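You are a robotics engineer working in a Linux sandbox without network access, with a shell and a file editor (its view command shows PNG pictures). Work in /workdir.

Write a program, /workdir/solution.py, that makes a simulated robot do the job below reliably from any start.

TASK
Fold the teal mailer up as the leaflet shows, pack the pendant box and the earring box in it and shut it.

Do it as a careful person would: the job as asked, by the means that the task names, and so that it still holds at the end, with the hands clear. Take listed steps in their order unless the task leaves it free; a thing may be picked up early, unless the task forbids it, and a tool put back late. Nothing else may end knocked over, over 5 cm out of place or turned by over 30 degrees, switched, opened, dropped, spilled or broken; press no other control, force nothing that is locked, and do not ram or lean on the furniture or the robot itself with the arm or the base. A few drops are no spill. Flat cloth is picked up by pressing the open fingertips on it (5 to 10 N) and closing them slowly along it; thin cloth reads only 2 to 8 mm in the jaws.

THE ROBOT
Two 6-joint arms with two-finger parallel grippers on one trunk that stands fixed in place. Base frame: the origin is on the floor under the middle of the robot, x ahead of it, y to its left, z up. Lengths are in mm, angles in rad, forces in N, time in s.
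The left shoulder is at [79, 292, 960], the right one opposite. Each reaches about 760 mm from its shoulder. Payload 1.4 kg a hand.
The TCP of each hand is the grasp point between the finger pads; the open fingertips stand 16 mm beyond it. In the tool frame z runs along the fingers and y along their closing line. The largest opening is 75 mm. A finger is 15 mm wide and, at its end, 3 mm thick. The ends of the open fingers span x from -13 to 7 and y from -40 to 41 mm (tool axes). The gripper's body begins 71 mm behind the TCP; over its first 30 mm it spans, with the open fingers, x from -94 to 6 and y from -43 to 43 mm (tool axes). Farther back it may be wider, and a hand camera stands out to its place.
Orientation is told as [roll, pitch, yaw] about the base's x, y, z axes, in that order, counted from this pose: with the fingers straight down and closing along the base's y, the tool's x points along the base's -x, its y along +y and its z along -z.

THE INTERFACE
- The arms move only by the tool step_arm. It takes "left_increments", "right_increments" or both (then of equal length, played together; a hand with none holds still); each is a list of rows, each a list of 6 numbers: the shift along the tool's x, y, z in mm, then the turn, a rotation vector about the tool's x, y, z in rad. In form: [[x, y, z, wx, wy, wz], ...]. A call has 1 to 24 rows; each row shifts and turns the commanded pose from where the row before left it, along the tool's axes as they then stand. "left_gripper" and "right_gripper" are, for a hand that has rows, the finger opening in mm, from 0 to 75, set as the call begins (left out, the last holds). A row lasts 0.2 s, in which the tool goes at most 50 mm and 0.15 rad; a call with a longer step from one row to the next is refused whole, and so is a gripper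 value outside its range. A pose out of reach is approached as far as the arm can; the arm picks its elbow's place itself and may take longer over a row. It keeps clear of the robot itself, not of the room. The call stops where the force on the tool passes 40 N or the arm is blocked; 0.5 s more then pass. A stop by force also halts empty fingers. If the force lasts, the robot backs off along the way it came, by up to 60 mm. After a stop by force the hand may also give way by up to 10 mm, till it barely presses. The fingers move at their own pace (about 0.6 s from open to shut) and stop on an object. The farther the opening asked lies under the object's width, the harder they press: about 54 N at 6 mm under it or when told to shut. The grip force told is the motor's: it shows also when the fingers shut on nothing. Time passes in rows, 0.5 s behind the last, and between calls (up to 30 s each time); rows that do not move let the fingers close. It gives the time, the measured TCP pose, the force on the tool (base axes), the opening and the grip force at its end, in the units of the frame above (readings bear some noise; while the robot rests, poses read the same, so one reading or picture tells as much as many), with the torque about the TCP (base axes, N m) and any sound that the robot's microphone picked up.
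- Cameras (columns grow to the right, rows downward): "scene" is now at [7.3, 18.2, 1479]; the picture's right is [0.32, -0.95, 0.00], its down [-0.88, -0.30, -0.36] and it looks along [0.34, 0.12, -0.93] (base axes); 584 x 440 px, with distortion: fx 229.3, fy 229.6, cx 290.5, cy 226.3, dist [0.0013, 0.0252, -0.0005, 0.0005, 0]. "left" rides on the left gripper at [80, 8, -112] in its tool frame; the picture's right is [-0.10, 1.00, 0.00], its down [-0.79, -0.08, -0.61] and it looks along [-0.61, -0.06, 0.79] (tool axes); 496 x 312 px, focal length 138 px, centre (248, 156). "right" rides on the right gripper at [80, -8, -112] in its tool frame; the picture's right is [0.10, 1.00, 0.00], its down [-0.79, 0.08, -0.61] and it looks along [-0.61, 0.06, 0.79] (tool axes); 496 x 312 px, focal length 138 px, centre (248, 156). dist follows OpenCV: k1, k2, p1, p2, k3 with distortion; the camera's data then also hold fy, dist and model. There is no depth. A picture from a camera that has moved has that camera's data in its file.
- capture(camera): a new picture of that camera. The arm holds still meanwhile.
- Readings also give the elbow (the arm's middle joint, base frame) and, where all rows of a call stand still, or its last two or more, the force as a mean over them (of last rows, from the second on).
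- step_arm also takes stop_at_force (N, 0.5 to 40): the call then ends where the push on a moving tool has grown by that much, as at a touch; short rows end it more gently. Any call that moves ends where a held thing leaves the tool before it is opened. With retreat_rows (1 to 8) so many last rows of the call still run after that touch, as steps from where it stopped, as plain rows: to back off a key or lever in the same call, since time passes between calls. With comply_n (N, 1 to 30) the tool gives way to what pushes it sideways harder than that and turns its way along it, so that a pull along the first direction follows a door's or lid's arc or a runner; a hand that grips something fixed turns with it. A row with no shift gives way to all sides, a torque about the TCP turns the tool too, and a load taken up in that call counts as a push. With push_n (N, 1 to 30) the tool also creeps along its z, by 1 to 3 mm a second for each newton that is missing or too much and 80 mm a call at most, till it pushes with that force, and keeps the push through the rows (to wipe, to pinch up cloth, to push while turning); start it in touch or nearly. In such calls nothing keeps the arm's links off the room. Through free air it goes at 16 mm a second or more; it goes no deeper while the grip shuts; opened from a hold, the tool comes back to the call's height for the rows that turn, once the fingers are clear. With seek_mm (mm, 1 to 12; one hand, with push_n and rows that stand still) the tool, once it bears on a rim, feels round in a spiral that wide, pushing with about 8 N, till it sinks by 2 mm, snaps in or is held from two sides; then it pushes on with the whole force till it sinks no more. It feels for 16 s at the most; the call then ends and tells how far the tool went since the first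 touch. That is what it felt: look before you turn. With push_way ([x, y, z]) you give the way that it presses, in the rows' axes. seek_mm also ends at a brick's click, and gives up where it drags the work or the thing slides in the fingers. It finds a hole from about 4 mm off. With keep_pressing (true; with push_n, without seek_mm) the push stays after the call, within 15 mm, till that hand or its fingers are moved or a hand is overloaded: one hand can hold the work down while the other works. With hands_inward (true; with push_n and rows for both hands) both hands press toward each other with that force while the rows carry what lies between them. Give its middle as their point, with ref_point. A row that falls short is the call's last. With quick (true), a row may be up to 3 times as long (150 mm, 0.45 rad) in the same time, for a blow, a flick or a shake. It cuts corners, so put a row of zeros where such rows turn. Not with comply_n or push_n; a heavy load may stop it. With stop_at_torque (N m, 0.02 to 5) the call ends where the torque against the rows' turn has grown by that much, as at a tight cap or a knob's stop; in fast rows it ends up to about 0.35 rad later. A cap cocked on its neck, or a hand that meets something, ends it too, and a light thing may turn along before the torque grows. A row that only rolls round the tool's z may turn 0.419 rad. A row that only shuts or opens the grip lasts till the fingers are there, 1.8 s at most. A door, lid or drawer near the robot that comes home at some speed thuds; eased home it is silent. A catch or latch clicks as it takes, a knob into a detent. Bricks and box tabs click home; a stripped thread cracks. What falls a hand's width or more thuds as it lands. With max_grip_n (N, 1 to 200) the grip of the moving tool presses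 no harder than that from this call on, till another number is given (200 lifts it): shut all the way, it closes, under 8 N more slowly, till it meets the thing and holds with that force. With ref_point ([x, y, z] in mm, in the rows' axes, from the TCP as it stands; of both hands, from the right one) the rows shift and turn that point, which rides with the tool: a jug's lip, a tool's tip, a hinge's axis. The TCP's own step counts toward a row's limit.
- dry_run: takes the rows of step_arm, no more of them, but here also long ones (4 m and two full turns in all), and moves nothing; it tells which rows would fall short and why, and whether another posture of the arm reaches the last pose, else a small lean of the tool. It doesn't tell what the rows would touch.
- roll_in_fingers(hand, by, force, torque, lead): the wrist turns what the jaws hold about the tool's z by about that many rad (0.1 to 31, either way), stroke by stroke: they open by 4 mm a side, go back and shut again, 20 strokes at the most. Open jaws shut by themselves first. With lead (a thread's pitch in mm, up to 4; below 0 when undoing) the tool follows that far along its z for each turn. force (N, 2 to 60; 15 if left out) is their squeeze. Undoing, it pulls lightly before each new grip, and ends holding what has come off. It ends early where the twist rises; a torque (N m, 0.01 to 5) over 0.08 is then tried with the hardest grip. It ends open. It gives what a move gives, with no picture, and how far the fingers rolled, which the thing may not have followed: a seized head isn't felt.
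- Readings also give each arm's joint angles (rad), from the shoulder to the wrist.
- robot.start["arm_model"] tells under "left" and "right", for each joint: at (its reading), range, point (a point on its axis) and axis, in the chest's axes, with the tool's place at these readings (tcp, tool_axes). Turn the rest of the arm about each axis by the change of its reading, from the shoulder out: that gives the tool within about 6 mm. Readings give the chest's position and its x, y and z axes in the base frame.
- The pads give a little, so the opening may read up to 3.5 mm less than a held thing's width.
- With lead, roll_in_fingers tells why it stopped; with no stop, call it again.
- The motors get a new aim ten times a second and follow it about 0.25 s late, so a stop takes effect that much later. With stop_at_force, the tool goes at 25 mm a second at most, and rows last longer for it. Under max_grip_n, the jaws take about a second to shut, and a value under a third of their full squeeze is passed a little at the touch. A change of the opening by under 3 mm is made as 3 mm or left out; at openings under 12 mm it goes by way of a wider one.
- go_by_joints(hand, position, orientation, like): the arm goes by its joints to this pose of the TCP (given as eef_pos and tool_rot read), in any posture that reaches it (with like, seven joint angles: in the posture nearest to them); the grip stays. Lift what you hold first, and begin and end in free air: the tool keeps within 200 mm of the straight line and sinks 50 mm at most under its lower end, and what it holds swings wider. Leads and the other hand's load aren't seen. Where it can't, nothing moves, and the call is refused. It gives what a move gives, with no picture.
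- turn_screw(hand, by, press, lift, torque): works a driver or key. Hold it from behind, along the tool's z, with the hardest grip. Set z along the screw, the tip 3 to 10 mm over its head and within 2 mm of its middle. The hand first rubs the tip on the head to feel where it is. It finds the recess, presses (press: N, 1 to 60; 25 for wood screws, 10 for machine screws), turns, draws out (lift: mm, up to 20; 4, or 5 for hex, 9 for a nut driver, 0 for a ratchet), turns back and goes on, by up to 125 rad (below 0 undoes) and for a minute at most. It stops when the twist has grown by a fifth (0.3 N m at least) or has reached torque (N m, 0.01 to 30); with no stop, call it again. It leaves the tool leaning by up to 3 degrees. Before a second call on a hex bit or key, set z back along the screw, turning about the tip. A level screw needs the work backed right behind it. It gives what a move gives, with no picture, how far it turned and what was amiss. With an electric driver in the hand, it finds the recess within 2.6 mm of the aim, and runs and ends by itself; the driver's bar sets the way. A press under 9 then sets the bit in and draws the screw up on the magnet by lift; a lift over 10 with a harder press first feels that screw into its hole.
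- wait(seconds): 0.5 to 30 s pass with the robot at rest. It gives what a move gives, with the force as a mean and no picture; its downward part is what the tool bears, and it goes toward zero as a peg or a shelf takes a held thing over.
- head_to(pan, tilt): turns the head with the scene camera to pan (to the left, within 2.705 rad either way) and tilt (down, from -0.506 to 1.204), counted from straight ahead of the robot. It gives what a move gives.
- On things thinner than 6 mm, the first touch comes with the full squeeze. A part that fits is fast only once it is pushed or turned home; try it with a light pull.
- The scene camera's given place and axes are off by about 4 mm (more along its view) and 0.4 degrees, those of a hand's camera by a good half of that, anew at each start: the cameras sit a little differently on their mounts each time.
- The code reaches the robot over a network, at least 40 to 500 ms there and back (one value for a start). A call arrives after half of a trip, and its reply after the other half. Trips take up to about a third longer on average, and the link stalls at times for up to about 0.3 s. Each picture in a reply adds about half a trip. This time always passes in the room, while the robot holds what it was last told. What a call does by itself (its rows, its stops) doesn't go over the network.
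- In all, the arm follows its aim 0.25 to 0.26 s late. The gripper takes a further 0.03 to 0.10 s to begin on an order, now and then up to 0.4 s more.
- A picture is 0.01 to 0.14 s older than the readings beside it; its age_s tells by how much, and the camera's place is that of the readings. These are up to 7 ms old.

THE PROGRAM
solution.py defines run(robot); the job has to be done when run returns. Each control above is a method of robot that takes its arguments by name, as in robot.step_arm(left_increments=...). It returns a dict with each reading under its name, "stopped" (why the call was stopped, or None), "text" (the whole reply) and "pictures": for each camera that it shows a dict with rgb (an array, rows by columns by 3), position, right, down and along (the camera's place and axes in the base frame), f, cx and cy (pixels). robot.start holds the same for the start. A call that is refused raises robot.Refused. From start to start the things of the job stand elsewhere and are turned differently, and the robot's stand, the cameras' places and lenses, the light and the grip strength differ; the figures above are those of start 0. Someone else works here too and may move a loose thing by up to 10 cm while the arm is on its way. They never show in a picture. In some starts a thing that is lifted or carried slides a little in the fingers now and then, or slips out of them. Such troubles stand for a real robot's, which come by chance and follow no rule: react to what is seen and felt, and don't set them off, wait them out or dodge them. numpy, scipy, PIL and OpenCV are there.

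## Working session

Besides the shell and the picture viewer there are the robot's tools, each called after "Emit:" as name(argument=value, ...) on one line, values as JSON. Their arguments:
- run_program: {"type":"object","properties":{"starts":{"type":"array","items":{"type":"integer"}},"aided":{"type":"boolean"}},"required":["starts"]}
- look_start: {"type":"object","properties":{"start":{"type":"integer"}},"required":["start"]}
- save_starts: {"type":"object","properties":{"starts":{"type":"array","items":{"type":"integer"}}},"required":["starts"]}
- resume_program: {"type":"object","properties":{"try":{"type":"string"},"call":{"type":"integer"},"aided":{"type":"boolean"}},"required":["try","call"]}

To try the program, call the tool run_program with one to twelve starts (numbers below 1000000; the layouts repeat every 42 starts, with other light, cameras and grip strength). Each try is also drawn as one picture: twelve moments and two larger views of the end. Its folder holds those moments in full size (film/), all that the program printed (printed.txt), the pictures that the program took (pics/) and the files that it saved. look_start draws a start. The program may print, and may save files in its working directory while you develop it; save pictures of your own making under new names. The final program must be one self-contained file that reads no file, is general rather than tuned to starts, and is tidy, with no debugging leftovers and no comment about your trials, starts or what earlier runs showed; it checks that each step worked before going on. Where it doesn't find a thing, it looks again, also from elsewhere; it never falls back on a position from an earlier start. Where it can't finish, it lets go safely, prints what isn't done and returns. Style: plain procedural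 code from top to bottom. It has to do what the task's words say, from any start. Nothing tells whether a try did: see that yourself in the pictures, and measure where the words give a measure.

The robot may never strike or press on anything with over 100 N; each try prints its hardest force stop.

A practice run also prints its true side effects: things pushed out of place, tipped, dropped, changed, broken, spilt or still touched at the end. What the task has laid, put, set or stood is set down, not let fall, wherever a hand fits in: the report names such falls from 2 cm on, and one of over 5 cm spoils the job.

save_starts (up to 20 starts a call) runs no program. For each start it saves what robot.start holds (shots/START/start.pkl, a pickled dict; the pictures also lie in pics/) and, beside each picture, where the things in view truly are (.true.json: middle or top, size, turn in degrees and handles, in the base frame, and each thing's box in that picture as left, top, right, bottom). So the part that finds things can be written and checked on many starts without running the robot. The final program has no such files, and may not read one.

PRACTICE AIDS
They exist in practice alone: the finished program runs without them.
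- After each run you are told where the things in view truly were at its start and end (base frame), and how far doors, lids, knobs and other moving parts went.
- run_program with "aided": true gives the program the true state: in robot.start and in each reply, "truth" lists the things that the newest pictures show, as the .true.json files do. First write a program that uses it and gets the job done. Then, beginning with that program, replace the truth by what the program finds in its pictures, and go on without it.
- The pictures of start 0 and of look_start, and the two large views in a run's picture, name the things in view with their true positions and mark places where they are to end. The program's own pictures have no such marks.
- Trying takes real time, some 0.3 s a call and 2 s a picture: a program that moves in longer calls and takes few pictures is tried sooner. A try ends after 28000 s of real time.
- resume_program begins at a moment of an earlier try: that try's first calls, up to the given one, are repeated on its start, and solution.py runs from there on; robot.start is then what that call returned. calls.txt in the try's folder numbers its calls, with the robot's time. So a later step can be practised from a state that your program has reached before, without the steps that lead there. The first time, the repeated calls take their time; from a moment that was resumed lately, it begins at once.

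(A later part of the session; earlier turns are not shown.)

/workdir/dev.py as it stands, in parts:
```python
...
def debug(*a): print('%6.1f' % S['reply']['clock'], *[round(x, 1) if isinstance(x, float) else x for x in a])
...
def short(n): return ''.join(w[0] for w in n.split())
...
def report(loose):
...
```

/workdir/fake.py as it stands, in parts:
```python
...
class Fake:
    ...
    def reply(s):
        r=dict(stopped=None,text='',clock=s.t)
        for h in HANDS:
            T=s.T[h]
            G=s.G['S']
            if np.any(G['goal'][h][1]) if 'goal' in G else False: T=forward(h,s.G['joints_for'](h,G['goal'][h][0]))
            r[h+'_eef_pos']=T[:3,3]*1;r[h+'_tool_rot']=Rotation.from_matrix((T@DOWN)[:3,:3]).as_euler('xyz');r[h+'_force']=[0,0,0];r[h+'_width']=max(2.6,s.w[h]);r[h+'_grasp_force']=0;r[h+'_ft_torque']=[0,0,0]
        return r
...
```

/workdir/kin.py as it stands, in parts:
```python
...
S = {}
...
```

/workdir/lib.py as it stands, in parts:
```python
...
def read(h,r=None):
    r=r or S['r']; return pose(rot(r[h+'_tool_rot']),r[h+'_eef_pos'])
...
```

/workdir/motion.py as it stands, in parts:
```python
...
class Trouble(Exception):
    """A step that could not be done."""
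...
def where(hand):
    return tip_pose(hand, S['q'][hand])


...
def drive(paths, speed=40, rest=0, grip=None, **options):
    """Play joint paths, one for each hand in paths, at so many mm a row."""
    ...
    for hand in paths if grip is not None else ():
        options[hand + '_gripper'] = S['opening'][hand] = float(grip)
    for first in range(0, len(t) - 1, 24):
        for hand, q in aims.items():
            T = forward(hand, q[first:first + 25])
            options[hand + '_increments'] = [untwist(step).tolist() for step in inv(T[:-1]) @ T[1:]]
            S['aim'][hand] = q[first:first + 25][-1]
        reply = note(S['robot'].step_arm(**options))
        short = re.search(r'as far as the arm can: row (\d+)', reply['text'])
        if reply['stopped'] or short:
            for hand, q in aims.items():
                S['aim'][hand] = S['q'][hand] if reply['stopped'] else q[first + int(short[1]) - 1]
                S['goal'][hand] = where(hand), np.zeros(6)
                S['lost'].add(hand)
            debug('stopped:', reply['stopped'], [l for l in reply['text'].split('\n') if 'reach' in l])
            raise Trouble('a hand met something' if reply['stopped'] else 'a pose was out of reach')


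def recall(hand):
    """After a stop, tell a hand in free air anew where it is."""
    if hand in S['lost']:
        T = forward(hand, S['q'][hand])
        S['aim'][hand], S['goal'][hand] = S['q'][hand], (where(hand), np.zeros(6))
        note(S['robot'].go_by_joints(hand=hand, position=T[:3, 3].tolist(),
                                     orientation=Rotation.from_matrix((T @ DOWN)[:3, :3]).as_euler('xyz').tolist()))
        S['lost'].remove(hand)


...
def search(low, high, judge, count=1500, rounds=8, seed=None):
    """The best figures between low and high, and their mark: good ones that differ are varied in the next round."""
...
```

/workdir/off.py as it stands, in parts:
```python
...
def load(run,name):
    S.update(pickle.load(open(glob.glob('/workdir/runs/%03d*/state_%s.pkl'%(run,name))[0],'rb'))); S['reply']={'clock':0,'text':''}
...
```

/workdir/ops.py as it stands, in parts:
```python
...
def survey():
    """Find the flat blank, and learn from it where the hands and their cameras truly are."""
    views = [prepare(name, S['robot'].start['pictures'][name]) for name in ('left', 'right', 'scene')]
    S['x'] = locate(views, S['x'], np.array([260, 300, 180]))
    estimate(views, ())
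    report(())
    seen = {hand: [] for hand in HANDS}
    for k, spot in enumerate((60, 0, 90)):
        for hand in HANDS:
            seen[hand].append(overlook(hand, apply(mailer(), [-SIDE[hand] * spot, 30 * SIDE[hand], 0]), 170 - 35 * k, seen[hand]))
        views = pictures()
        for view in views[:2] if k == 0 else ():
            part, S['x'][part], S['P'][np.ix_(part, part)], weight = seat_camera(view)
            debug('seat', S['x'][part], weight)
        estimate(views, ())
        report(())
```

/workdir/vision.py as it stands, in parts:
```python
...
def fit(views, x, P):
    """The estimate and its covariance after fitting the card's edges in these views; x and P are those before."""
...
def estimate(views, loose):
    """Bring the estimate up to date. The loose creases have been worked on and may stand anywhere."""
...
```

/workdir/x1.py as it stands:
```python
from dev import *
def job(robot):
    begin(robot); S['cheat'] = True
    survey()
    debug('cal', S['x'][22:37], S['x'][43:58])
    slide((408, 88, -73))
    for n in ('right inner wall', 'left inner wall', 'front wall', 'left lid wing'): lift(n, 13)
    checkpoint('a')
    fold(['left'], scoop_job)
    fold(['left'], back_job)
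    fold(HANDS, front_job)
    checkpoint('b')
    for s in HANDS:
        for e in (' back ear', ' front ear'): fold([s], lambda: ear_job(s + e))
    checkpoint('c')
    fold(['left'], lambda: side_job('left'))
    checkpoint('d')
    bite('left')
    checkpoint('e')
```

```bash
cd /workdir && cat vision.py && cat off.py fake.py embed.py out.sh vt.py util.py
```

```text
from motion import *
from scipy.optimize import least_squares


# ---------------------------------------------------------------- seeing the mailer

def rim_samples():
    """Points along the panels' borders: panel, place, direction, and whether the card is cut there rather than creased."""
    rows = []
    for i, outline in enumerate(OUTLINE):
        for a, b in zip(outline, np.roll(outline, -1, 0)):
            count = int(np.linalg.norm(b - a) / 6)
            for p in a + (b - a) * (np.arange(count)[:, None] + 0.5) / max(count, 1):
                x, y, _ = flat = apply(FLAT[i], [*p, 0])
                joined = [j for j in range(len(NAMES)) if i == PARENT[j] or j == PARENT[i]]
                creased = any(depth_in(NAMES[j], apply(inv(FLAT[j]), flat)) > -0.2 for j in joined)
                if not (abs(x) < 13 and y < -110 or abs(x) > 220 and abs(y) < 13):
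                    rows.append((i, *p, *unit(b - a), not creased))
    rows = np.array(rows)
    return rows[:, 0].astype(int), rows[:, 1:3], rows[:, 3:5], rows[:, 5] > 0


def face_samples():
    grid = np.mgrid[3.5:190:14, -91:92:14].reshape(2, -1).T
    rows = [(i, *p) for i, name in enumerate(NAMES) for p in grid - [94 * (i == 0), 0] if depth_in(name, p) > 3]
    return np.array(rows)[:, 0].astype(int), np.c_[np.array(rows)[:, 1:], np.zeros(len(rows))]


RIM_PANEL, RIM_PLACE, RIM_WAY, RIM_CUT = rim_samples()
FACE_PANEL, FACE_PLACE = face_samples()


def project(view, camera, points):
    p = apply(inv(camera), points)
    return np.where(p[..., 2:] > 15, p[..., :2] / np.maximum(p[..., 2:], 1) * view['f'] + view['centre'], -999)


def rays(view, camera, pixels):
    xy = (pixels - view['centre']) / view['f']
    return unit(np.concatenate([xy, np.ones_like(xy[..., :1])], -1) @ camera[:3, :3].T)


def sample(image, pixels):
    """The picture's values at these pixels; zero outside it."""
    flat = np.asarray(pixels, np.float32).reshape(-1, 2)
    padded = np.resize(flat, (len(flat) // 1000 + 1, 1000, 2))
    values = cv2.remap(image, padded, None, cv2.INTER_LINEAR)
    return values.reshape((-1,) + image.shape[2:])[:len(flat)].reshape(pixels.shape[:-1] + image.shape[2:])


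def camera_of(view, x=None):
    """Where the camera truly stood, by the estimate x."""
    x = S['x'] if x is None else x
    name = view['name']
    seat = x[..., ARM[name] + 9 * (name in HANDS):][..., :6]
    seat = view['seat'] @ pose(Rotation.from_rotvec(np.radians(seat[..., 3:])).as_matrix(), seat[..., :3])
    return calibrated(name, view['q'], x)[..., 5, :, :] @ seat if name in HANDS else seat


def prepare(name, picture):
    """A picture made ready for measuring: its colours, how teal each pixel is, and where the robot does not hide the room."""
    rgb, f, centre = picture['rgb'], picture['f'], np.array([picture['cx'], picture['cy']])
    if 'dist' in picture:
        given, wanted = (np.array([[f, 0, centre[0]], [0, fy, centre[1]], [0, 0, 1]]) for fy in (picture['fy'], f))
        rgb = cv2.undistort(rgb, given, np.array(picture['dist']), None, wanted)
    colour = cv2.GaussianBlur(rgb.astype(np.float32), (0, 0), 0.6)
    red, green, blue = np.moveaxis(colour, 2, 0)
    teal = np.clip((np.minimum(green, 0.5 * (green + blue)) - red) / (colour.mean(2) + 14) * 3.5 - 0.45, 0, 1)
    told = pose(np.array([picture['right'], picture['down'], picture['along']]).T, picture['position'])
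    view = dict(name=name, f=f, centre=centre - 0.5, colour=colour, teal=teal, seat=told)
    if name in HANDS:
        seat = S['seat'].setdefault(name, inv(forward(name, S['q'][name])) @ told)
        S['q'][name] = inverse(name, told @ inv(seat))
        view.update(q=S['q'][name], seat=seat)
    camera = camera_of(view)
    way = rays(view, camera, np.moveaxis(np.mgrid[1.5:rgb.shape[0]:4, 1.5:rgb.shape[1]:4][::-1], 0, 2))
    hidden = np.zeros(way.shape[:2], bool)
    for hand in HANDS:
        centres, radii, _ = body(hand, S['q'][hand], S['reply'][hand + '_width'])
        far = np.linalg.norm(centres - camera[:3, 3], axis=1)
        seen = far > radii + 40 * (hand == name)
        wide = np.arcsin((radii[seen] + (1.5 if hand == name else 7)) / (far[seen] + 7)) + 2.5 / f
        hidden |= (way @ unit(centres - camera[:3, 3])[seen].T > np.cos(wide)).any(2)
    view['open'] = cv2.resize((~hidden).astype(np.float32), rgb.shape[1::-1])
    view['open'][:3] = view['open'][-3:] = view['open'][:, :3] = view['open'][:, -3:] = 0
    return view


def first_hit(frames, eye, way):
    """For rays (K, n, 3) from the eye into K shapes: which panel each meets first, and how far off (inf for none)."""
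    back = inv(frames).astype(np.float32)
    start = apply(back, eye.astype(np.float32)).astype(np.float32)[:, :, None]
    way = way.astype(np.float32)[:, None] @ np.swapaxes(back[..., :3, :3], -1, -2)
    far = -start[..., 2] / (way[..., 2] + 1e-9)
    lines = BORDER.astype(np.float32)
    outside = ((start[..., :2] + far[..., None] * way[..., :2]) @ np.swapaxes(lines[..., :2], 1, 2) + lines[:, None, :, 2]).max(-1)
    far = np.where((outside < 1.2) & (far > 0), far, np.inf)
    return far.argmin(1), far.min(1)


def rim_in_view(view, camera, frames, chosen):
    """The chosen rim samples of K shapes as the camera sees them: their place on the panel, pixel, outward direction,
    weight (zero where hidden or not to be made out) and whether more card lies beyond them."""
    F, eye = frames[:, RIM_PANEL[chosen]], camera[:3, 3]
    place, way = RIM_PLACE[chosen], RIM_WAY[chosen]
    along = (F[..., :3, :2] @ way[:, :, None])[..., 0]
    side = np.sign(((eye - F[..., :3, 3]) * F[..., :3, 2]).sum(-1))
    normal, outward = F[..., :3, 2] * side[..., None], np.cross(along, F[..., :3, 2])
    points = (F[..., :3, :2] @ place[:, :, None])[..., 0] + F[..., :3, 3] + CARD * normal
    pixel = project(view, camera, points)
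    step, aside = project(view, camera, points + along) - pixel, project(view, camera, points + outward) - pixel
    out = unit(step[..., ::-1] * [1, -1])
    across = (aside * out).sum(-1)
    out *= np.sign(across)[..., None]
    far = np.linalg.norm(points - eye, axis=-1)
    within, beyond = (first_hit(frames, eye, rays(view, camera, pixel + reach * out)) for reach in (-2.5, 2 + 2.5 * view['f'] / far[..., None]))
    seen = (within[0] == RIM_PANEL[chosen]) & (beyond[1] > far - np.where(RIM_CUT[chosen], 3, 14)) & (beyond[0] != RIM_PANEL[chosen]) | (
        (within[0] == RIM_PANEL[chosen]) & np.isinf(beyond[1]))
    inner = np.isfinite(beyond[1])
    alike = np.abs((frames[np.arange(len(frames))[:, None], beyond[0], :3, 2] * normal).sum(-1)) > 0.9
    cut_shows = RIM_CUT[chosen] & ((outward * (eye - points)).sum(-1) / far * 3 * view['f'] / far > 0.9)
    seen &= (~inner | ~alike | cut_shows) & (np.abs(across) > 0.15) & (sample(view['open'], pixel) > 0.9)
    weight = seen * np.minimum(np.linalg.norm(step, axis=-1) * 1.2, 1) * np.where(inner & ~cut_shows, 0.5, 1)
    return np.concatenate([place + 0 * side[..., None], CARD * side[..., None]], -1), pixel, out, weight, inner


def edge_marks(view, pixel, out, inner, reach):
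    """How much the picture looks like the card's edge at each half pixel within reach of these pixels."""
    steps = np.arange(-reach - 2, reach + 2.1, 0.5)
    at = pixel[..., None, :] + steps[:, None] * out[..., None, :]
    aside = 1.3 * out[..., None, ::-1] * [1, -1]
    colour, teal = (sample(view[key], at + aside) + sample(view[key], at - aside) for key in ('colour', 'teal'))
    change = np.linalg.norm(colour[..., 6:-2, :] - colour[..., 2:-6, :], axis=-1)
    change /= change + 0.3 * colour[..., :-8, 1] + 25
    return 1.5 * change * teal[..., :-8] / 2 * (1 - np.minimum(teal[..., 7:-1], teal[..., 8:]) / 2 * np.where(inner, 0.25, 0.9)[..., None])


def fit(views, x, P):
    """The estimate and its covariance after fitting the card's edges in these views; x and P are those before."""
    start, tight, doubt = x, np.linalg.inv(P), P
    everything = np.arange(len(RIM_PANEL))
    for trust in (0.002, 0.01, 0.05, 0.25, 1, 1):
        tried = x + np.vstack([np.zeros(SIZE), 0.02 * np.eye(SIZE)])
        frames = panels(tried)
        rows = []
        for view in views:
            cameras = camera_of(view, tried)
            place, pixel, out, weight, inner = (a[0] for a in rim_in_view(view, cameras[0], frames[:1], everything))
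            seen = weight > 0
            F = frames[:, RIM_PANEL[seen]]
            points = (F[..., :3, :3] @ place[seen, :, None])[..., 0] + F[..., :3, 3]
            pixels = project(view, cameras, points)
            J = ((pixels[1:] - pixels[0]) * out[seen]).sum(-1).T / 0.02
            spread = np.sqrt(((J @ doubt) * J).sum(1) + 1.5)
            reach = int(np.clip(2.5 * spread.max(initial=0), 4, 26))
            steps = np.arange(-reach, reach + 0.1, 0.5)
            marks = edge_marks(view, pixel[seen], out[seen], inner[seen], reach)
            best = (marks * np.exp(-0.2 * (steps / spread[:, None]) ** 2)).argmax(1)
            near = np.maximum(marks - 0.75 * marks[np.arange(len(best)), best, None], 0) * (np.abs(steps - steps[best, None]) < 1.6)
            found = np.clip((marks[np.arange(len(best)), best] - 0.15) / 0.25, 0, 1)
            noise = 0.5 + 0.6 * view['f'] / np.linalg.norm(points[0] - cameras[0, :3, 3], axis=1)
            rows.append(np.c_[J, near @ steps / (near.sum(1) + 1e-9), weight[seen], found, noise, RIM_PANEL[seen]])
        rows = np.vstack(rows)
        J, (miss, weight, found, noise, owner) = rows[:, :SIZE], rows[:, SIZE:].T
        left = miss * 0
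        for _ in range(5):
            agree = found / (1 + (left / (1.2 * noise * trust ** -0.25)) ** 2) ** 2
            weighted = J.T * (trust * weight * agree / (2.5 * noise) ** 2)
            doubt = np.linalg.inv(tight + weighted @ J)
            step = doubt @ (weighted @ miss - tight @ (x - start))
            left = miss - J @ step
        x = x + step
    owner = owner.astype(int)
    return x, doubt, np.bincount(owner, weight, len(NAMES)), np.bincount(owner, weight * found * (np.abs(left) < 1.6 * noise), len(NAMES))


# The estimate's doubt at the start, what is added to it from look to look, and the outline of an open finger.
ARM_DOUBT = [1, 1.5, 1.5, 4, 2, 3, 12, 10, 6, 1.6, 1.6, 3, 0.25, 0.25, 0.25, *[0] * 6]
DOUBT = np.array([15, 15, 4, *[0.3] * 19, *ARM_DOUBT, *ARM_DOUBT, 3, 3, 5, 0.4, 0.4, 0.4])
ARM_WANDER = [*[0.03] * 6, *[0.1] * 3, *[0] * 6, 0.15, 0.25, 0.3, 0.45, 0.35, 0.35]
WANDER = np.array([2.5, 2.5, 1.0, *[1.5] * 16, 0.1, 0.2, 0.2, *ARM_WANDER, *ARM_WANDER, *[0] * 6])
PLAY = [ARM[hand] + k for hand in HANDS for k in range(15, 21)]
FINGER_LINES = np.array([[(-36.5, 38.1, -26), (-9.8, 37.5, 9.7)], [(6, 40.5, 11.1), (6, 44.8, -12.9)], [(6, 44.8, -12.9), (6, 58.9, -46.3)]])


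def pictures(names=('left', 'right', 'scene')):
    return [prepare(name, S['robot'].capture(camera=name)['pictures'][name]) for name in names]


def seat_camera(view):
    """Take a hand camera's true seat from the outline of the open fingers."""
    part = ARM[view['name']] + np.arange(9, 15)
    lines = np.vstack([FINGER_LINES, FINGER_LINES[:, ::-1] * [1, -1, 1]])
    points = np.concatenate(np.linspace(lines[:, 0], lines[:, 1], 8)[1:-1])
    ahead = points + np.tile(unit(lines[:, 1] - lines[:, 0]), (6, 1))

    def seen(seat, points):
        return project(view, view['seat'] @ twist(np.r_[seat[:3], np.radians(seat[3:])]), points)

    seat = np.zeros(6)
    for reach in (6, 4, 3):
        pixel = seen(seat, points)
        out = unit((seen(seat, ahead) - pixel)[:, ::-1] * [1, -1])
        steps = np.arange(-reach - 1, reach + 1.1, 0.25)
        light = sample(view['colour'], pixel[:, None] + steps[:, None] * out[:, None]).mean(-1)
        rise, steps = light[:, 8:] - light[:, :-8], steps[4:-4]
        near = np.maximum(rise - 0.6 * rise.max(1, keepdims=True), 0) * (np.abs(steps - steps[rise.argmax(1), None]) < 1.6)
        edge = pixel + (near @ steps / (near.sum(1) + 1e-9))[:, None] * out
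        weight = np.clip((rise.max(1) - 15) / 25, 0, 1)
        found = least_squares(lambda s: np.r_[((seen(s, points) - edge) * out).sum(1) * weight / 0.6, s / DOUBT[part]], seat, loss='soft_l1')
        seat = found.x
    return part, seat, np.linalg.inv(found.jac.T @ found.jac), weight.sum()


def family(name):
    """A panel and all that hang on it."""
    return [name] + [n for child in NAMES if BLANK[child][0] == name for n in family(child)]


def varied(x, names, figures):
    shapes = np.tile(x[:22], (len(figures), 1))
    shapes[:, [SLOT[name] for name in names]] = figures
    return shapes


def locate(views, x, reach):
    """The mailer's place, within reach (mm, mm, degrees) of x, at which its panels cover the most teal."""
    def judge(figures):
        F = panels(x)[FACE_PANEL[::3]]
        points = apply(mailer(figures) @ inv(mailer(x)), (F[:, :3, :3] @ FACE_PLACE[::3, :, None])[..., 0] + F[:, :3, 3])
        return sum(sample(cover, project(view, camera_of(view, x), points)).mean(1) for view, cover in zip(views, covers))

    covers = [cv2.GaussianBlur((view['teal'] - 0.6) * view['open'] * (2 if view['name'] == 'scene' else 1), (0, 0), 2) for view in views]
    return np.r_[search(x[:3] - reach, x[:3] + reach, judge, int(500 + np.prod(reach) / 1000), 9)[0], x[3:]]


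def scan(views, x, names):
    """The angles of these creases at which the card's edges best match those in the pictures."""
    chosen = np.flatnonzero(np.isin(RIM_PANEL, [INDEX[n] for name in names for n in family(name)]))
    chosen = chosen[::len(chosen) // 70 + 1]
    before = x[[SLOT[name] for name in names]]

    def judge(figures):
        frames = panels(varied(x, names, figures))
        marks = -0.02 * np.abs(figures - before).sum(1) - np.maximum(TABLE - 4 - card_points(frames)[..., 2].min(1), 0)
        for view in views:
            _, pixel, out, weight, inner = rim_in_view(view, camera_of(view, x), frames, chosen)
            marks += (weight * (np.minimum(edge_marks(view, pixel, out, inner, 1.5).max(-1), 0.55) - 0.25)).sum(1)
        return marks

    best = search([-8] * len(names), [150] * len(names), judge, 90 * len(names) ** 2, 2 * len(names), before)[0]
    return np.r_[varied(x, names, best[None])[0], x[22:]]


def estimate(views, loose):
    """Bring the estimate up to date. The loose creases have been worked on and may stand anywhere."""
    def merit(result):
        return (result[3] - 0.4 * result[2]).sum()

    def widened(names, by):
        return P + np.diag(np.isin(np.arange(SIZE), [SLOT[name] for name in names]) * by ** 2)

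    x, P = S['x'].copy(), S['P'].copy()
    x[PLAY] = P[PLAY] = P[:, PLAY] = 0
    P += np.diag(WANDER ** 2)
    P = widened(loose, 8)
    best = fit(views, x, P)
    if best[3].sum() < 0.6 * best[2].sum():
        P = widened(['x', 'y', 'yaw', 'tilt'], 5)
        best = max(best, fit(views, x, P), fit(views, locate(views, x, np.array([50, 50, 20])), P), key=merit)
    for name in NAMES[1:]:
        if 'top' not in name and (name in loose or best[3][INDEX[name]] < 0.45 * best[2][INDEX[name]] - 1.5):
< truncated lines 273-287 >
"offline planning: from off import *; load(run, name) or fresh(start)"
import os; os.environ['FAKE']='1'
import ops, dev, pickle, glob, builtins, util
from dev import *
import motion, model, vision
def load(run,name):
    S.update(pickle.load(open(glob.glob('/workdir/runs/%03d*/state_%s.pkl'%(run,name))[0],'rb'))); S['reply']={'clock':0,'text':''}
def fresh(n=15,things=True):
    class R: start=util.start(n)
    R.start['truth']=list(util.truth(n).values()); begin(R); m=S['true']['teal mailer']; S['x'][:3]=*m['centre'][:2],m['yaw']
    if not things: S['things']={}; S['edge']=np.array([1,0,0.])
for m in (ops,motion,vision): m.debug=lambda *a: None; m.described=described
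def put(**k):
    for n,v in k.items():
        n={short(m):m for m in NAMES[1:]}.get(n,n); S['x'][SLOT[n]]=v
def why(hand,path,shapes,opening=0,touching=.3):
    q=joints_for(hand,path); c,r,b=body(hand,q,opening); slack=np.maximum(0,16-.3*b)*touching-r
    d=card_distance(panels(np.atleast_2d(shapes)),c)+slack
    k=np.unravel_index(d.argmin(),d.shape)
    lim=np.minimum(q-LOW,HIGH-q); j=np.unravel_index(lim.argmin(),lim.shape)
    return 'table %.0f card %.0f(%s step %d ball %d h%.0f) plate %.0f joint%d %.0f(step %d) '%((c[...,2]-TABLE+slack).min(),d.min(),short(NAMES[k[1]]),k[0],k[2],b[k[2]],(plate_distance(c)-r-12)[...,4:].min(),j[1],lim.min(),j[0])+' '.join('%s %.0f'%(n,(box_distance(c,*t)+slack).min()) for n,t in S['things'].items() if n in('board','leaflet'))
"ideal dummy robot: runs solution.py offline"
import sys,runpy,os,json,time
import util
from kin import *
class Fake:
    class Refused(Exception): pass
    def __init__(s,n):
        s.start=util.start(n);s.start['truth']=list(util.truth(n).values())
        s.T={h:reading(s.start,h) for h in HANDS};s.n=0;s.t=0;s.w={h:75 for h in HANDS}
    def reply(s):
        r=dict(stopped=None,text='',clock=s.t)
        for h in HANDS:
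            T=s.T[h]
            G=s.G['S']
            if np.any(G['goal'][h][1]) if 'goal' in G else False: T=forward(h,s.G['joints_for'](h,G['goal'][h][0]))
            r[h+'_eef_pos']=T[:3,3]*1;r[h+'_tool_rot']=Rotation.from_matrix((T@DOWN)[:3,:3]).as_euler('xyz');r[h+'_force']=[0,0,0];r[h+'_width']=max(2.6,s.w[h]);r[h+'_grasp_force']=0;r[h+'_ft_torque']=[0,0,0]
        return r
    def step_arm(s,**k):
        s.n+=1;s.t+=.7
        for i in range(max(len(k.get(h+'_increments',[])) for h in HANDS)):
            s.t+=.2
            for h in HANDS:
                if h+'_increments' in k:
                    r=k[h+'_increments'][i];s.T[h]=s.T[h]@twist(r);s.w[h]=k.get(h+'_gripper',s.w[h])
                    assert np.linalg.norm(r[:3])<50 and np.linalg.norm(r[3:])<.15,r
        return s.reply()
    def wait(s,**k): return s.reply()
    def capture(s,camera): return dict(pictures=s.start['pictures'],truth=s.start['truth'])
f=Fake(int(sys.argv[1]));os.chdir('/workdir/tmp');os.environ['FAKE']='1'
f.G={};exec(compile(open('/workdir/solution.py').read(),'solution.py','exec'),f.G);t=time.time();f.G['run'](f);print('calls',f.n,'cpu',round(time.time()-t))
"embed.py RUN name -> state.py"
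import sys,base64,glob,pickle
r=glob.glob('/workdir/runs/%s*'%sys.argv[1].zfill(3))[0]
b=open('%s/state_%s.pkl'%(r,sys.argv[2]),'rb').read()
open('/workdir/state.py','w').write('STATE = %r\n'%base64.b64encode(b))
print(r.split('/')[-1],'call',pickle.loads(b)['calls'])
#!/bin/bash
cd /workdir; R=${2:-$(ls -d runs/* | tail -1)}; echo $R; cut -c1-${1:-200} $R/out.txt
"offline vision tools"
import pickle,glob,time
from vision import *
np.set_printoptions(precision=1,suppress=True,linewidth=200)
def short(n): return ''.join(w[0] for w in n.split())
def entries(run):
    "log entries with the true state of the mailer (e['t']) and which of its figures are known"
    L=pickle.load(open(glob.glob('/workdir/runs/%03d*/log.pkl'%run)[0],'rb'))
    t=L[0]['x'][:22].copy()
    for e in L:
        T={k['name']:k for f in L if f['r']['clock']==e['r']['clock'] for k in f['truth'] or []}
        known=np.zeros(22,bool)
        for n in NAMES[1:]:
            if 'teal mailer '+n in T: t[SLOT[n]]=T['teal mailer '+n]['now']; known[SLOT[n]]=1
        m=T.get('teal mailer')
        if m:
            t[:3]=*m['centre'][:2],m['yaw']; t[19:22]=0,(m['tilt'] if m['centre'][2]>744 else 0),0; known[:3]=1; known[19:]=m['centre'][2]<=743
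            from scipy.optimize import least_squares
            def f(d):
                x=t.copy(); x[:3]+=d; F=panels(x); o=[(F[0,:2,3]-m['centre'][:2]),[d[2]]]
                for n in NAMES[1:]:
                    k=T.get('teal mailer '+n)
                    if k: i=INDEX[n]; o.append((F[i,:2,3]-k['pivot'][:2])@(F[i,:2,:1] if 0 else np.eye(2)) if 0 else [np.cross(unit(k['axis']),F[i,:3,3]-k['pivot'])[2]]); 
                return np.concatenate(o)
            t[:3]+=np.clip(least_squares(f,np.zeros(3)).x,-.6,.6) if t[20]==0 else 0
        e['t']=t.copy(); e['known']=known
    return L
def stage(e,x=None):
    if x is not None: S['x']=x
    S['reply']=e['r']; S['q']=e['q']
    return prepare(e['cam'],e['pic'])
def draw(view,x,sc=2,text=''):
    im=cv2.resize(view['colour'][...,::-1],None,fx=sc,fy=sc,interpolation=cv2.INTER_CUBIC); im=(255*(np.clip(im,0,255)/255)**.75)
    im[...,2]+=40*(1-cv2.resize(view['open'],im.shape[1::-1])); im=np.ascontiguousarray(np.clip(im,0,255).astype(np.uint8))
    pl,px,out,w,inner=(a[0] for a in rim_in_view(view,camera_of(view,x),panels(x[None]),np.arange(len(RIM_PANEL))))
    for p,k,i in zip(px,w,inner):
        if k>0: cv2.circle(im,tuple(((p+.5)*sc*8-4).astype(int)),10,(0,255,255) if i else (0,0,255),-1,cv2.LINE_AA,3)
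    cv2.putText(im,text,(3,16),0,.55,(0,255,0),1); return cv2.resize(im,(int(496*sc),int(312*sc)))
def sheet(ims,c=2,f='/workdir/tmp/a.png'):
    while len(ims)%c: ims.append(ims[0]*0)
    cv2.imwrite(f,np.vstack([np.hstack(ims[k:k+c]) for k in range(0,len(ims),c)]))
CAL={'left': ([-0.72, 0.49, -0.15, -6.33, -1.51, 1.38], [-14.91, 2.55, -0.59]), 'right': ([-0.46, 1.88, -1.9, 8.06, -1.18, 5.46], [15.06, -8.56, -3.76])}
def cal15():
    x=np.zeros(SIZE)
    for h in HANDS:
        dq,t=CAL[h]; x[ARM[h]:ARM[h]+9]=*(np.degrees(dq)/100*([-1,1,1,1,-1,-1] if h=='left' else 1)),*(np.array(t)+[0,0,3.7])
    return x
import json,pickle,cv2,numpy as np
def truth(s):
    T={}
    for c in ['scene','left','right']:
        for t in json.load(open(f'/workdir/shots/{s}/pics/000_{c}.true.json'))['things']: T[t['name']]=t
    return T
def start(s): return pickle.load(open(f'/workdir/shots/{s}/start.pkl','rb'))
def mpose(T):
    m=T['teal mailer']; c=np.array(m['centre'])
    if 'teal mailer tuck flap' in T:
        v=np.array(T['teal mailer tuck flap']['centre'])-c; a=np.arctan2(v[1],v[0])-np.pi/2
    else: a=np.radians(m['yaw'])
    return c,a
def Rz(a): return np.array([[np.cos(a),-np.sin(a),0],[np.sin(a),np.cos(a),0],[0,0,1]])
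def proj(p,P):
    d=np.asarray(P,float)-p['position']
    x=d@np.asarray(p['right']);y=d@np.asarray(p['down']);z=d@np.asarray(p['along'])
    x=x/z;y=y/z
    if 'dist' in p:
        k1,k2,p1,p2,k3=p['dist'][:5]; r=x*x+y*y; g=1+k1*r+k2*r*r+k3*r**3
        x,y=x*g+2*p1*x*y+p2*(r+2*x*x),y*g+p1*(r+2*y*y)+2*p2*x*y
    return np.stack([p['cx']+p['f']*x,p['cy']+p.get('fy',p['f'])*y],-1)
def rect(p,c,a,x0,x1,y0,y1,sc,z=742.5):
    X,Y=np.meshgrid(np.arange(x0,x1,1/sc),np.arange(y1,y0,-1/sc))
    P=np.stack([X,Y,X*0],-1)@Rz(a).T+[c[0],c[1],z]
    uv=proj(p,P).astype(np.float32)
    return cv2.remap(p['rgb'],uv[...,0],uv[...,1],cv2.INTER_CUBIC)
```

```bash
cd /workdir && ls runs | tail -3; ./out.sh 220; grep -n "left the tool" -B12 -A6 runs/$(ls runs | tail -1)/texts.txt | cut -c1-260 | tail -60
```

```text
047_start57
047_start99
048_start15
runs/048_start15
   0.0   look 204/213 at 446,45,741,-75 t0 off [ 0.8  3.1 -0.7] 
   7.9 seat [-1.2 -0.9 -1.9 -0.  -0.1 -0.1] 35.859512
   7.9 seat [ 2.7  0.9  1.3  0.   0.1 -0.1] 33.92931
  22.3   look 221/225  off [-2.7  3.5 -0.7] 
  29.3 cal [  0.2  -0.2   0.1  -2.8   1.3  -0.6 -11.3   7.2   0.8  -1.5  -0.2  -2.1  -0.1  -0.1  -0.1] [-0.6  0.5  0.   3.8 -1.4  3.2 13.  -4.   0.5  2.9  1.2  1.  -0.   0.1 -0.1]
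  29.3 slide [408.  88. -73.] [425.6  68.2 -74.3] -7.1 14.8 14.8
  38.2 pin right (130 2 3|y-161 l0>-180) (127 -2 2|y-162 l1>48) [2.9, 2.0, 8.1]
  42.7 pin left (-140 -11 3|y58 l0>-180) (-138 -9 2|y58 l1>-165) [-1.1, 1.2, 5.6]
  44.1   look 243/261 at 433,59,741,-75 t0  
  45.7   look 242/257 at 415,79,741,-74 t0  
  49.7 mark 12.3
  58.2 lever right right inner wall 48.4 (187 -30 0|y90 l2>-7) (176 -30 27|y95 l43>-163)
  62.0 touch [-0.7  1.8 -0.7] (185 -30 2|y91 l6>-3) [-0.8, -4.7, 4.0]
  66.6 gripped 73.3 11.0 (190 -31 -3|y91 l2>-2)
  73.3 rolled 59.5 (177 -31 20|y95 l42>-163) (176 -30 27|y95 l43>-163)
         peek rwt 2 riw 47 at 414,82,742,-74 t0
  75.0 stopped: stopped in row 3 (right hand): the held thing left the tool; the commanded pose is now the measured one []
Traceback (most recent call last):
  File "solution.py", line 1367, in run
    try: job(robot)
         ~~~^^^^^^^
  File "solution.py", line 1377, in job
    for n in ('right inner wall', 'left inner wall', 'front wall', 'left lid wing'): lift(n, 13)
                                                                                     ~~~~^^^^^^^
  File "solution.py", line 1065, in lift
    lever(name, hand, figures)
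    ~~~~~^^^^^^^^^^^^^^^^^^^^^
  File "solution.py", line 1049, in lever
    move(hand, arc[back], loads[back], speed=7)
    ~~~~^^^^^^^^^^^^^^^^^^^^^^^^^^^^^^^^^^^^^^^
  File "solution.py", line 424, in move
    drive({hand: aim_along(hand, poses, forces)}, **options)
    ~~~~~^^^^^^^^^^^^^^^^^^^^^^^^^^^^^^^^^^^^^^^^^^^^^^^^^^^
  File "solution.py", line 388, in drive
    raise Trouble('a hand met something' if reply['stopped'] else 'a pose was out of reach')
<run_path>.Trouble: a hand met something
  75.0 END real 75 cpu 9
696-left_elbow: [97.0, 297.8, 1223.0]
697-right_eef_pos: [428.8, -81.6, 778.1]
698-right_tool_rot: [-0.609, -0.153, 0.419]
699-right_force: [-0.1, -0.6, 3.0]
700-right_ft_torque: [0.12, 0.05, -0.04]
701-right_width: 58.4
702-right_grasp_force: 1.3
703-right_joint angles: [0.731, 1.028, 0.0, 1.204, 0.979, 2.194, 0.384]
704-right_elbow: [243.0, -136.1, 1096.1]
705-right joints allow a turn about the tool's z of: [1.571, -2.443]
706-chest position: [-0.1, -0.2, 960.1]
707-chest axes: [[1.0, 0.0, 0.0], [0.0, 1.0, 0.0], [0.0, 0.0, 1.0]]
708:stopped in row 3 (right hand): the held thing left the tool; the commanded pose is now the measured one
```

```bash
cd /workdir && python3 - <<'E'
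s=open('motion.py').read()
old=s[s.index("        short = re.search(r'as far as the arm can"):s.index("def recall(hand)")]
new='''        short = re.search(r'(?:as far as the arm can:|stopped in) row (\\d+)', reply['text'])
        if reply['stopped'] or short:
            row = first + (int(short[1]) if short else 1)
            S['lost'].update(aims)
            S['aim'].update({hand: S['q'][hand] if reply['stopped'] else q[row - 1] for hand, q in aims.items()})
            debug('stopped:', reply['stopped'], [l for l in reply['text'].split('\\n') if 'reach' in l])
            if 'held thing' in str(reply['stopped']):
                return drive({hand: q[row:] for hand, q in aims.items()}, speed.min())
            S['goal'].update({hand: (where(hand), np.zeros(6)) for hand in aims})
            raise Trouble('a hand met something' if reply['stopped'] else 'a pose was out of reach')


'''
s=s.replace(old,new)
open('motion.py','w').write(s)
E
./mk.sh kin.py model.py motion.py vision.py ops.py dev.py x1.py
```

```text
(no output)
```

Emit:
run_program(starts=[15], aided=true)

```text
start 15: the program ran to its end; ended at 114 s after 83 calls; force stops 0; side effects: none; picture: runs/049_start15/film.png
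truly, at the start (base frame, mm): teal mailer middle [446.0, 45.0, 741.0], turned -75.0 degrees; pendant box middle [646.0, -106.0, 762.0], turned -159.0 degrees; teal mailer inside top [450.0, 46.0, 743.0], turned -75.0 degrees; earring box middle [674.0, -192.0, 761.0], turned -159.0 degrees; teal mailer left inner wall middle [398.0, 233.0, 741.0], turned to -0.0 degrees (shut 90.0, open 0.0); mailer leaflet middle [601.0, 436.0, 873.0], turned -47.0 degrees; teal mailer left wall top middle [406.0, 200.0, 741.0], turned to -0.0 degrees (shut 90.0, open 0.0); teal mailer left outer wall middle [415.0, 166.0, 741.0], turned to -0.0 degrees (shut 90.0, open 0.0); teal mailer left front ear middle [339.0, 133.0, 741.0], turned to -0.0 degrees (shut 90.0, open 0.0); teal mailer left back ear middle [497.0, 175.0, 741.0], turned to 0.0 degrees (shut 90.0, open 0.0)
truly, at the end (base frame, mm): teal mailer middle [423.0, 74.0, 742.0], turned -76.0 degrees; pendant box middle [646.0, -106.0, 762.0], turned -159.0 degrees; teal mailer inside top [427.0, 75.0, 743.0], turned -76.0 degrees; earring box middle [674.0, -192.0, 761.0], turned -159.0 degrees; teal mailer left front ear middle [317.0, 164.0, 742.0], turned to 0.1 degrees (shut 90.0, open 0.0); teal mailer front wall middle [343.0, 55.0, 742.0], turned to 0.1 degrees (shut 90.0, open 0.0); teal mailer left outer wall middle [394.0, 196.0, 742.0], turned to -0.0 degrees (shut 90.0, open 0.0); teal mailer left wall top middle [385.0, 230.0, 742.0], turned to 0.3 degrees (shut 90.0, open 0.0); teal mailer left inner wall middle [378.0, 260.0, 754.0], turned to 23.2 degrees (shut 90.0, open 0.0); teal mailer right front ear middle [370.0, -54.0, 742.0], turned to 0.1 degrees (shut 90.0, open 0.0); teal mailer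 left back ear middle [476.0, 203.0, 742.0], turned to 0.1 degrees (shut 90.0, open 0.0); teal mailer back wall middle [504.0, 94.0, 742.0], turned to -0.0 degrees (shut 90.0, open 0.0); teal mailer right outer wall middle [452.0, -47.0, 742.0], turned to -0.0 degrees (shut 90.0, open 0.0); teal mailer right wall top middle [461.0, -81.0, 742.0], turned to 1.0 degrees (shut 90.0, open 0.0); teal mailer right back ear middle [529.0, -16.0, 742.0], turned to 0.1 degrees (shut 90.0, open 0.0); teal mailer left lid wing middle [558.0, 215.0, 742.0], turned to 0.1 degrees (shut 90.0, open 0.0)
truly, parts that move: teal mailer left inner wall turns from 90 (shut) to 0 (open) degrees: -0 at the start, -0.5 to 48.4 on the way, 23.2 at the end; teal mailer left wall top turns from 90 (shut) to 0 (open) degrees: -0 at the start, -0.2 to 4 on the way, 0.3 at the end; teal mailer left outer wall turns from 90 (shut) to 0 (open) degrees: -0 at the start, -0.2 to 0.1 on the way, -0 at the end; teal mailer left front ear turns from 90 (shut) to 0 (open) degrees: -0 at the start, -0.1 to 0.1 on the way, 0.1 at the end; teal mailer left back ear turns from 90 (shut) to 0 (open) degrees: 0 at the start, 0 to 0.1 on the way, 0.1 at the end; teal mailer back wall turns from 90 (shut) to 0 (open) degrees: -0 at the start, -0.1 to -0 on the way, -0 at the end; teal mailer front wall turns from 90 (shut) to 0 (open) degrees: 0 at the start, 0 to 0.1 on the way, 0.1 at the end; teal mailer left lid wing turns from 90 (shut) to 0 (open) degrees: 0 at the start, 0 to 0.1 on the way, 0.1 at the end
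solution.py:701: RuntimeWarning: invalid value encountered in sqrt
  spread = np.sqrt(((J @ doubt) * J).sum(1) + 1.5)
```

```bash
cd /workdir && ./out.sh 200 | tail -n +10
```

```text
  44.9   look 230/245 at 433,60,741,-75 t0  
  46.6   look 227/239 at 417,77,741,-74 t0  
  50.9 mark 12.3
  57.1 lever right right inner wall 48.4 (187 -30 0|y90 l2>-8) (176 -30 27|y95 l44>-163)
  60.9 touch [-1.8  3.  -0.4] (184 -31 3|y91 l7>-4) [-0.2, -3.2, 3.4]
  65.3 gripped 73.0 9.7 (188 -32 -3|y90 l2>-10)
  72.0 rolled 62.7 (175 -32 21|y96 l42>-163) (175 -31 27|y95 l44>-163)
         peek rwt 3 riw 46 at 416,80,742,-74 t0
  77.8   look 211/232 rwt 1 riw 22 at 418,87,742,-77 t0 off [-4.  -0.7  0.8] 
  77.8 mark 13.0
  85.5   look 231/240  off [-4.4  2.7  0.1] 
  85.5 lever left left inner wall 50.0 (-187 -31 4|y90 l1>175) (-175 -31 30|y90 l45>-2)
  89.3 touch [ 6.6 -5.9 -0.7] (-180 -26 6|y90 l7>-172) [-1.4, 2.1, 0.9]
  93.8 gripped 73.0 9.3 (-183 -24 1|y91 l1>-154)
 101.7 rolled 60.6 (-168 -23 24|y89 l44>-2) (-170 -26 30|y90 l45>-2)
         peek liw 48 at 420,78,742,-77 t0
 107.8   look 181/197 liw 23 at 423,74,742,-76 t0 off [-6.8  5.5 -0.8] 
 107.8 mark 11.9
Traceback (most recent call last):
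  File "solution.py", line 1369, in run
    try: job(robot)
         ~~~^^^^^^^
  File "solution.py", line 1379, in job
    for n in ('right inner wall', 'left inner wall', 'front wall', 'left lid wing'): lift(n, 13)
                                                                                     ~~~~^^^^^^^
  File "solution.py", line 1067, in lift
    lever(name, hand, figures)
    ~~~~~^^^^^^^^^^^^^^^^^^^^^
  File "solution.py", line 1030, in lever
    look()
    ~~~~^^
  File "solution.py", line 836, in look
    estimate(pictures(), loose)
    ~~~~~~~~^^^^^^^^^^^^^^^^^^^
  File "solution.py", line 814, in estimate
    best = fit(views, x, P)
  File "solution.py", line 702, in fit
    reach = int(np.clip(2.5 * spread.max(initial=0), 4, 26))
ValueError: cannot convert float NaN to integer
 114.0 END real 126 cpu 15
```

```bash
cd /workdir && tail -14 vision.py && python3 - <<'E'
import pickle,numpy as np
L=pickle.load(open('runs/049_start15/log.pkl','rb'))
for e in L:
    if e['tag']=='estimate':
        P=e['P']; print('%.2g %.2g'%(np.abs(P-P.T).max(), np.linalg.eigvalsh((P+P.T)/2).min()), np.round(e['x'][[0,1,2,19,20,21]],1), np.round(e['x'][22:31],1), np.round(e['x'][43:52],1))
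E
```

```text
    P += np.diag(WANDER ** 2)
    P = widened(loose, 8)
    best = fit(views, x, P)
    if best[3].sum() < 0.6 * best[2].sum():
        P = widened(['x', 'y', 'yaw', 'tilt'], 5)
        best = max(best, fit(views, x, P), fit(views, locate(views, x, np.array([50, 50, 20])), P), key=merit)
    for name in NAMES[1:]:
        if 'top' not in name and (name in loose or best[3][INDEX[name]] < 0.45 * best[2][INDEX[name]] - 1.5):
            names = [name, name.replace('outer', 'inner')][:1 + ('outer' in name)]
            found = scan(views, best[0], names)
            if np.abs(found - best[0]).max() > 4:
                P = widened(names, 8)
                best = max(best, fit(views, np.r_[found[:22], x[22:]], P), key=merit)
    S['x'], S['P'], S['seen'], S['matched'] = best
1.1e-12 0.001 [ 4.468e+02  4.810e+01 -7.570e+01 -0.000e+00  0.000e+00  1.000e-01] [ 0.4 -0.6 -0.5 -2.   1.3 -0.3 -6.5  6.2  0.9] [-0.5  0.3 -0.   2.8 -2.   3.8  3.5 -1.9  1.4]
4e-12 -0.58 [ 4.443e+02  4.860e+01 -7.560e+01 -0.000e+00  1.000e-01  1.000e-01] [ 0.4 -0.2 -0.4 -2.2  1.2 -0.4 -8.8  5.4  0.3] [-0.8  0.5  0.2  3.4 -1.7  3.  11.3 -2.8  1.1]
5.2e-12 -1 [ 4.432e+02  4.850e+01 -7.570e+01 -0.000e+00  3.000e-01  2.000e-01] [ 0.2 -0.3 -0.  -2.4  1.3 -0.6 -9.4  6.8  0.1] [-0.7  0.4  0.3  3.5 -1.5  3.  12.1 -3.5  1.5]
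5.1e-12 -1.4 [ 4.432e+02  4.850e+01 -7.560e+01 -0.000e+00  3.000e-01  2.000e-01] [  0.2  -0.2   0.1  -2.8   1.2  -0.6 -11.3   7.2   0.8] [-0.6  0.5  0.1  3.8 -1.4  3.2 12.9 -4.   0.7]
1e-11 -1.7 [ 4.437e+02  4.730e+01 -7.560e+01 -0.000e+00  3.000e-01  2.000e-01] [  0.1  -0.2   0.2  -3.1   1.2  -0.7 -12.2   7.    1.1] [-0.6  0.6 -0.1  3.9 -1.4  3.2 13.  -3.7  0.4]
1e-11 -2.4 [ 4.435e+02  4.760e+01 -7.570e+01 -0.000e+00  0.000e+00  2.000e-01] [  0.1  -0.2   0.4  -3.3   1.1  -0.6 -12.2   6.7   2.4] [-0.5  0.5 -0.2  4.1 -1.3  3.3 13.1 -3.8 -0.2]
7.6e-12 -3.3 [ 4.294e+02  6.460e+01 -7.560e+01 -0.000e+00  0.000e+00  3.000e-01] [  0.1  -0.2   0.7  -3.6   1.1  -0.6 -12.3   6.3   3.6] [-0.6  0.5 -0.2  4.1 -1.3  3.3 13.1 -3.8 -0.7]
7.6e-12 -4.5 [ 4.13e+02  8.21e+01 -7.45e+01  0.00e+00  1.00e-01  5.00e-01] [  0.1  -0.1   0.7  -3.7   1.   -0.6 -12.5   6.2   4.2] [-0.6  0.5 -0.2  4.1 -1.3  3.3 13.  -3.8 -0.9]
9.4e-12 -5.9 [ 4.13e+02  8.10e+01 -7.44e+01  0.00e+00  2.00e-01  6.00e-01] [  0.1  -0.1   0.7  -3.7   1.   -0.7 -12.4   6.7   4.6] [-0.5  0.5  0.2  3.8 -1.3  3.4 13.3 -4.2  0. ]
8.6e-12 -7 [ 4.14e+02  8.63e+01 -7.62e+01  0.00e+00  2.00e-01  5.00e-01] [  0.1  -0.    0.7  -3.7   1.   -0.7 -12.5   6.4   4.9] [-0.6  0.6  0.   3.9 -1.2  3.3 13.1 -3.8 -0.2]
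2e-11 -17 [ 4.136e+02  8.970e+01 -7.690e+01  0.000e+00  2.000e-01  5.000e-01] [  0.   -0.1   0.7  -3.8   1.   -0.7 -12.6   6.5   4.7] [-0.5  0.6  0.2  3.7 -1.2  3.4 12.6 -4.1  0.5]
4.6e-11 -36 [ 4.162e+02  7.950e+01 -7.680e+01  0.000e+00  4.000e-01  6.000e-01] [ 0.1 -0.   1.1 -3.8  0.8 -0.9 -9.9  7.6  4.7] [-0.5  0.6  0.1  3.9 -1.3  3.3 12.  -4.5  1.2]
```

```bash
cd /workdir && python3 - <<'E'
s=open('ops.py').read()
s=s.replace("""    estimate(views, ())
    report(())
    seen = {hand""","""    S['x'] = fit(views, S['x'], S['P'])[0]
    seen = {hand""")
open('ops.py','w').write(s)
E
./mk.sh kin.py model.py motion.py vision.py ops.py dev.py x1.py
```

```text
(no output)
```

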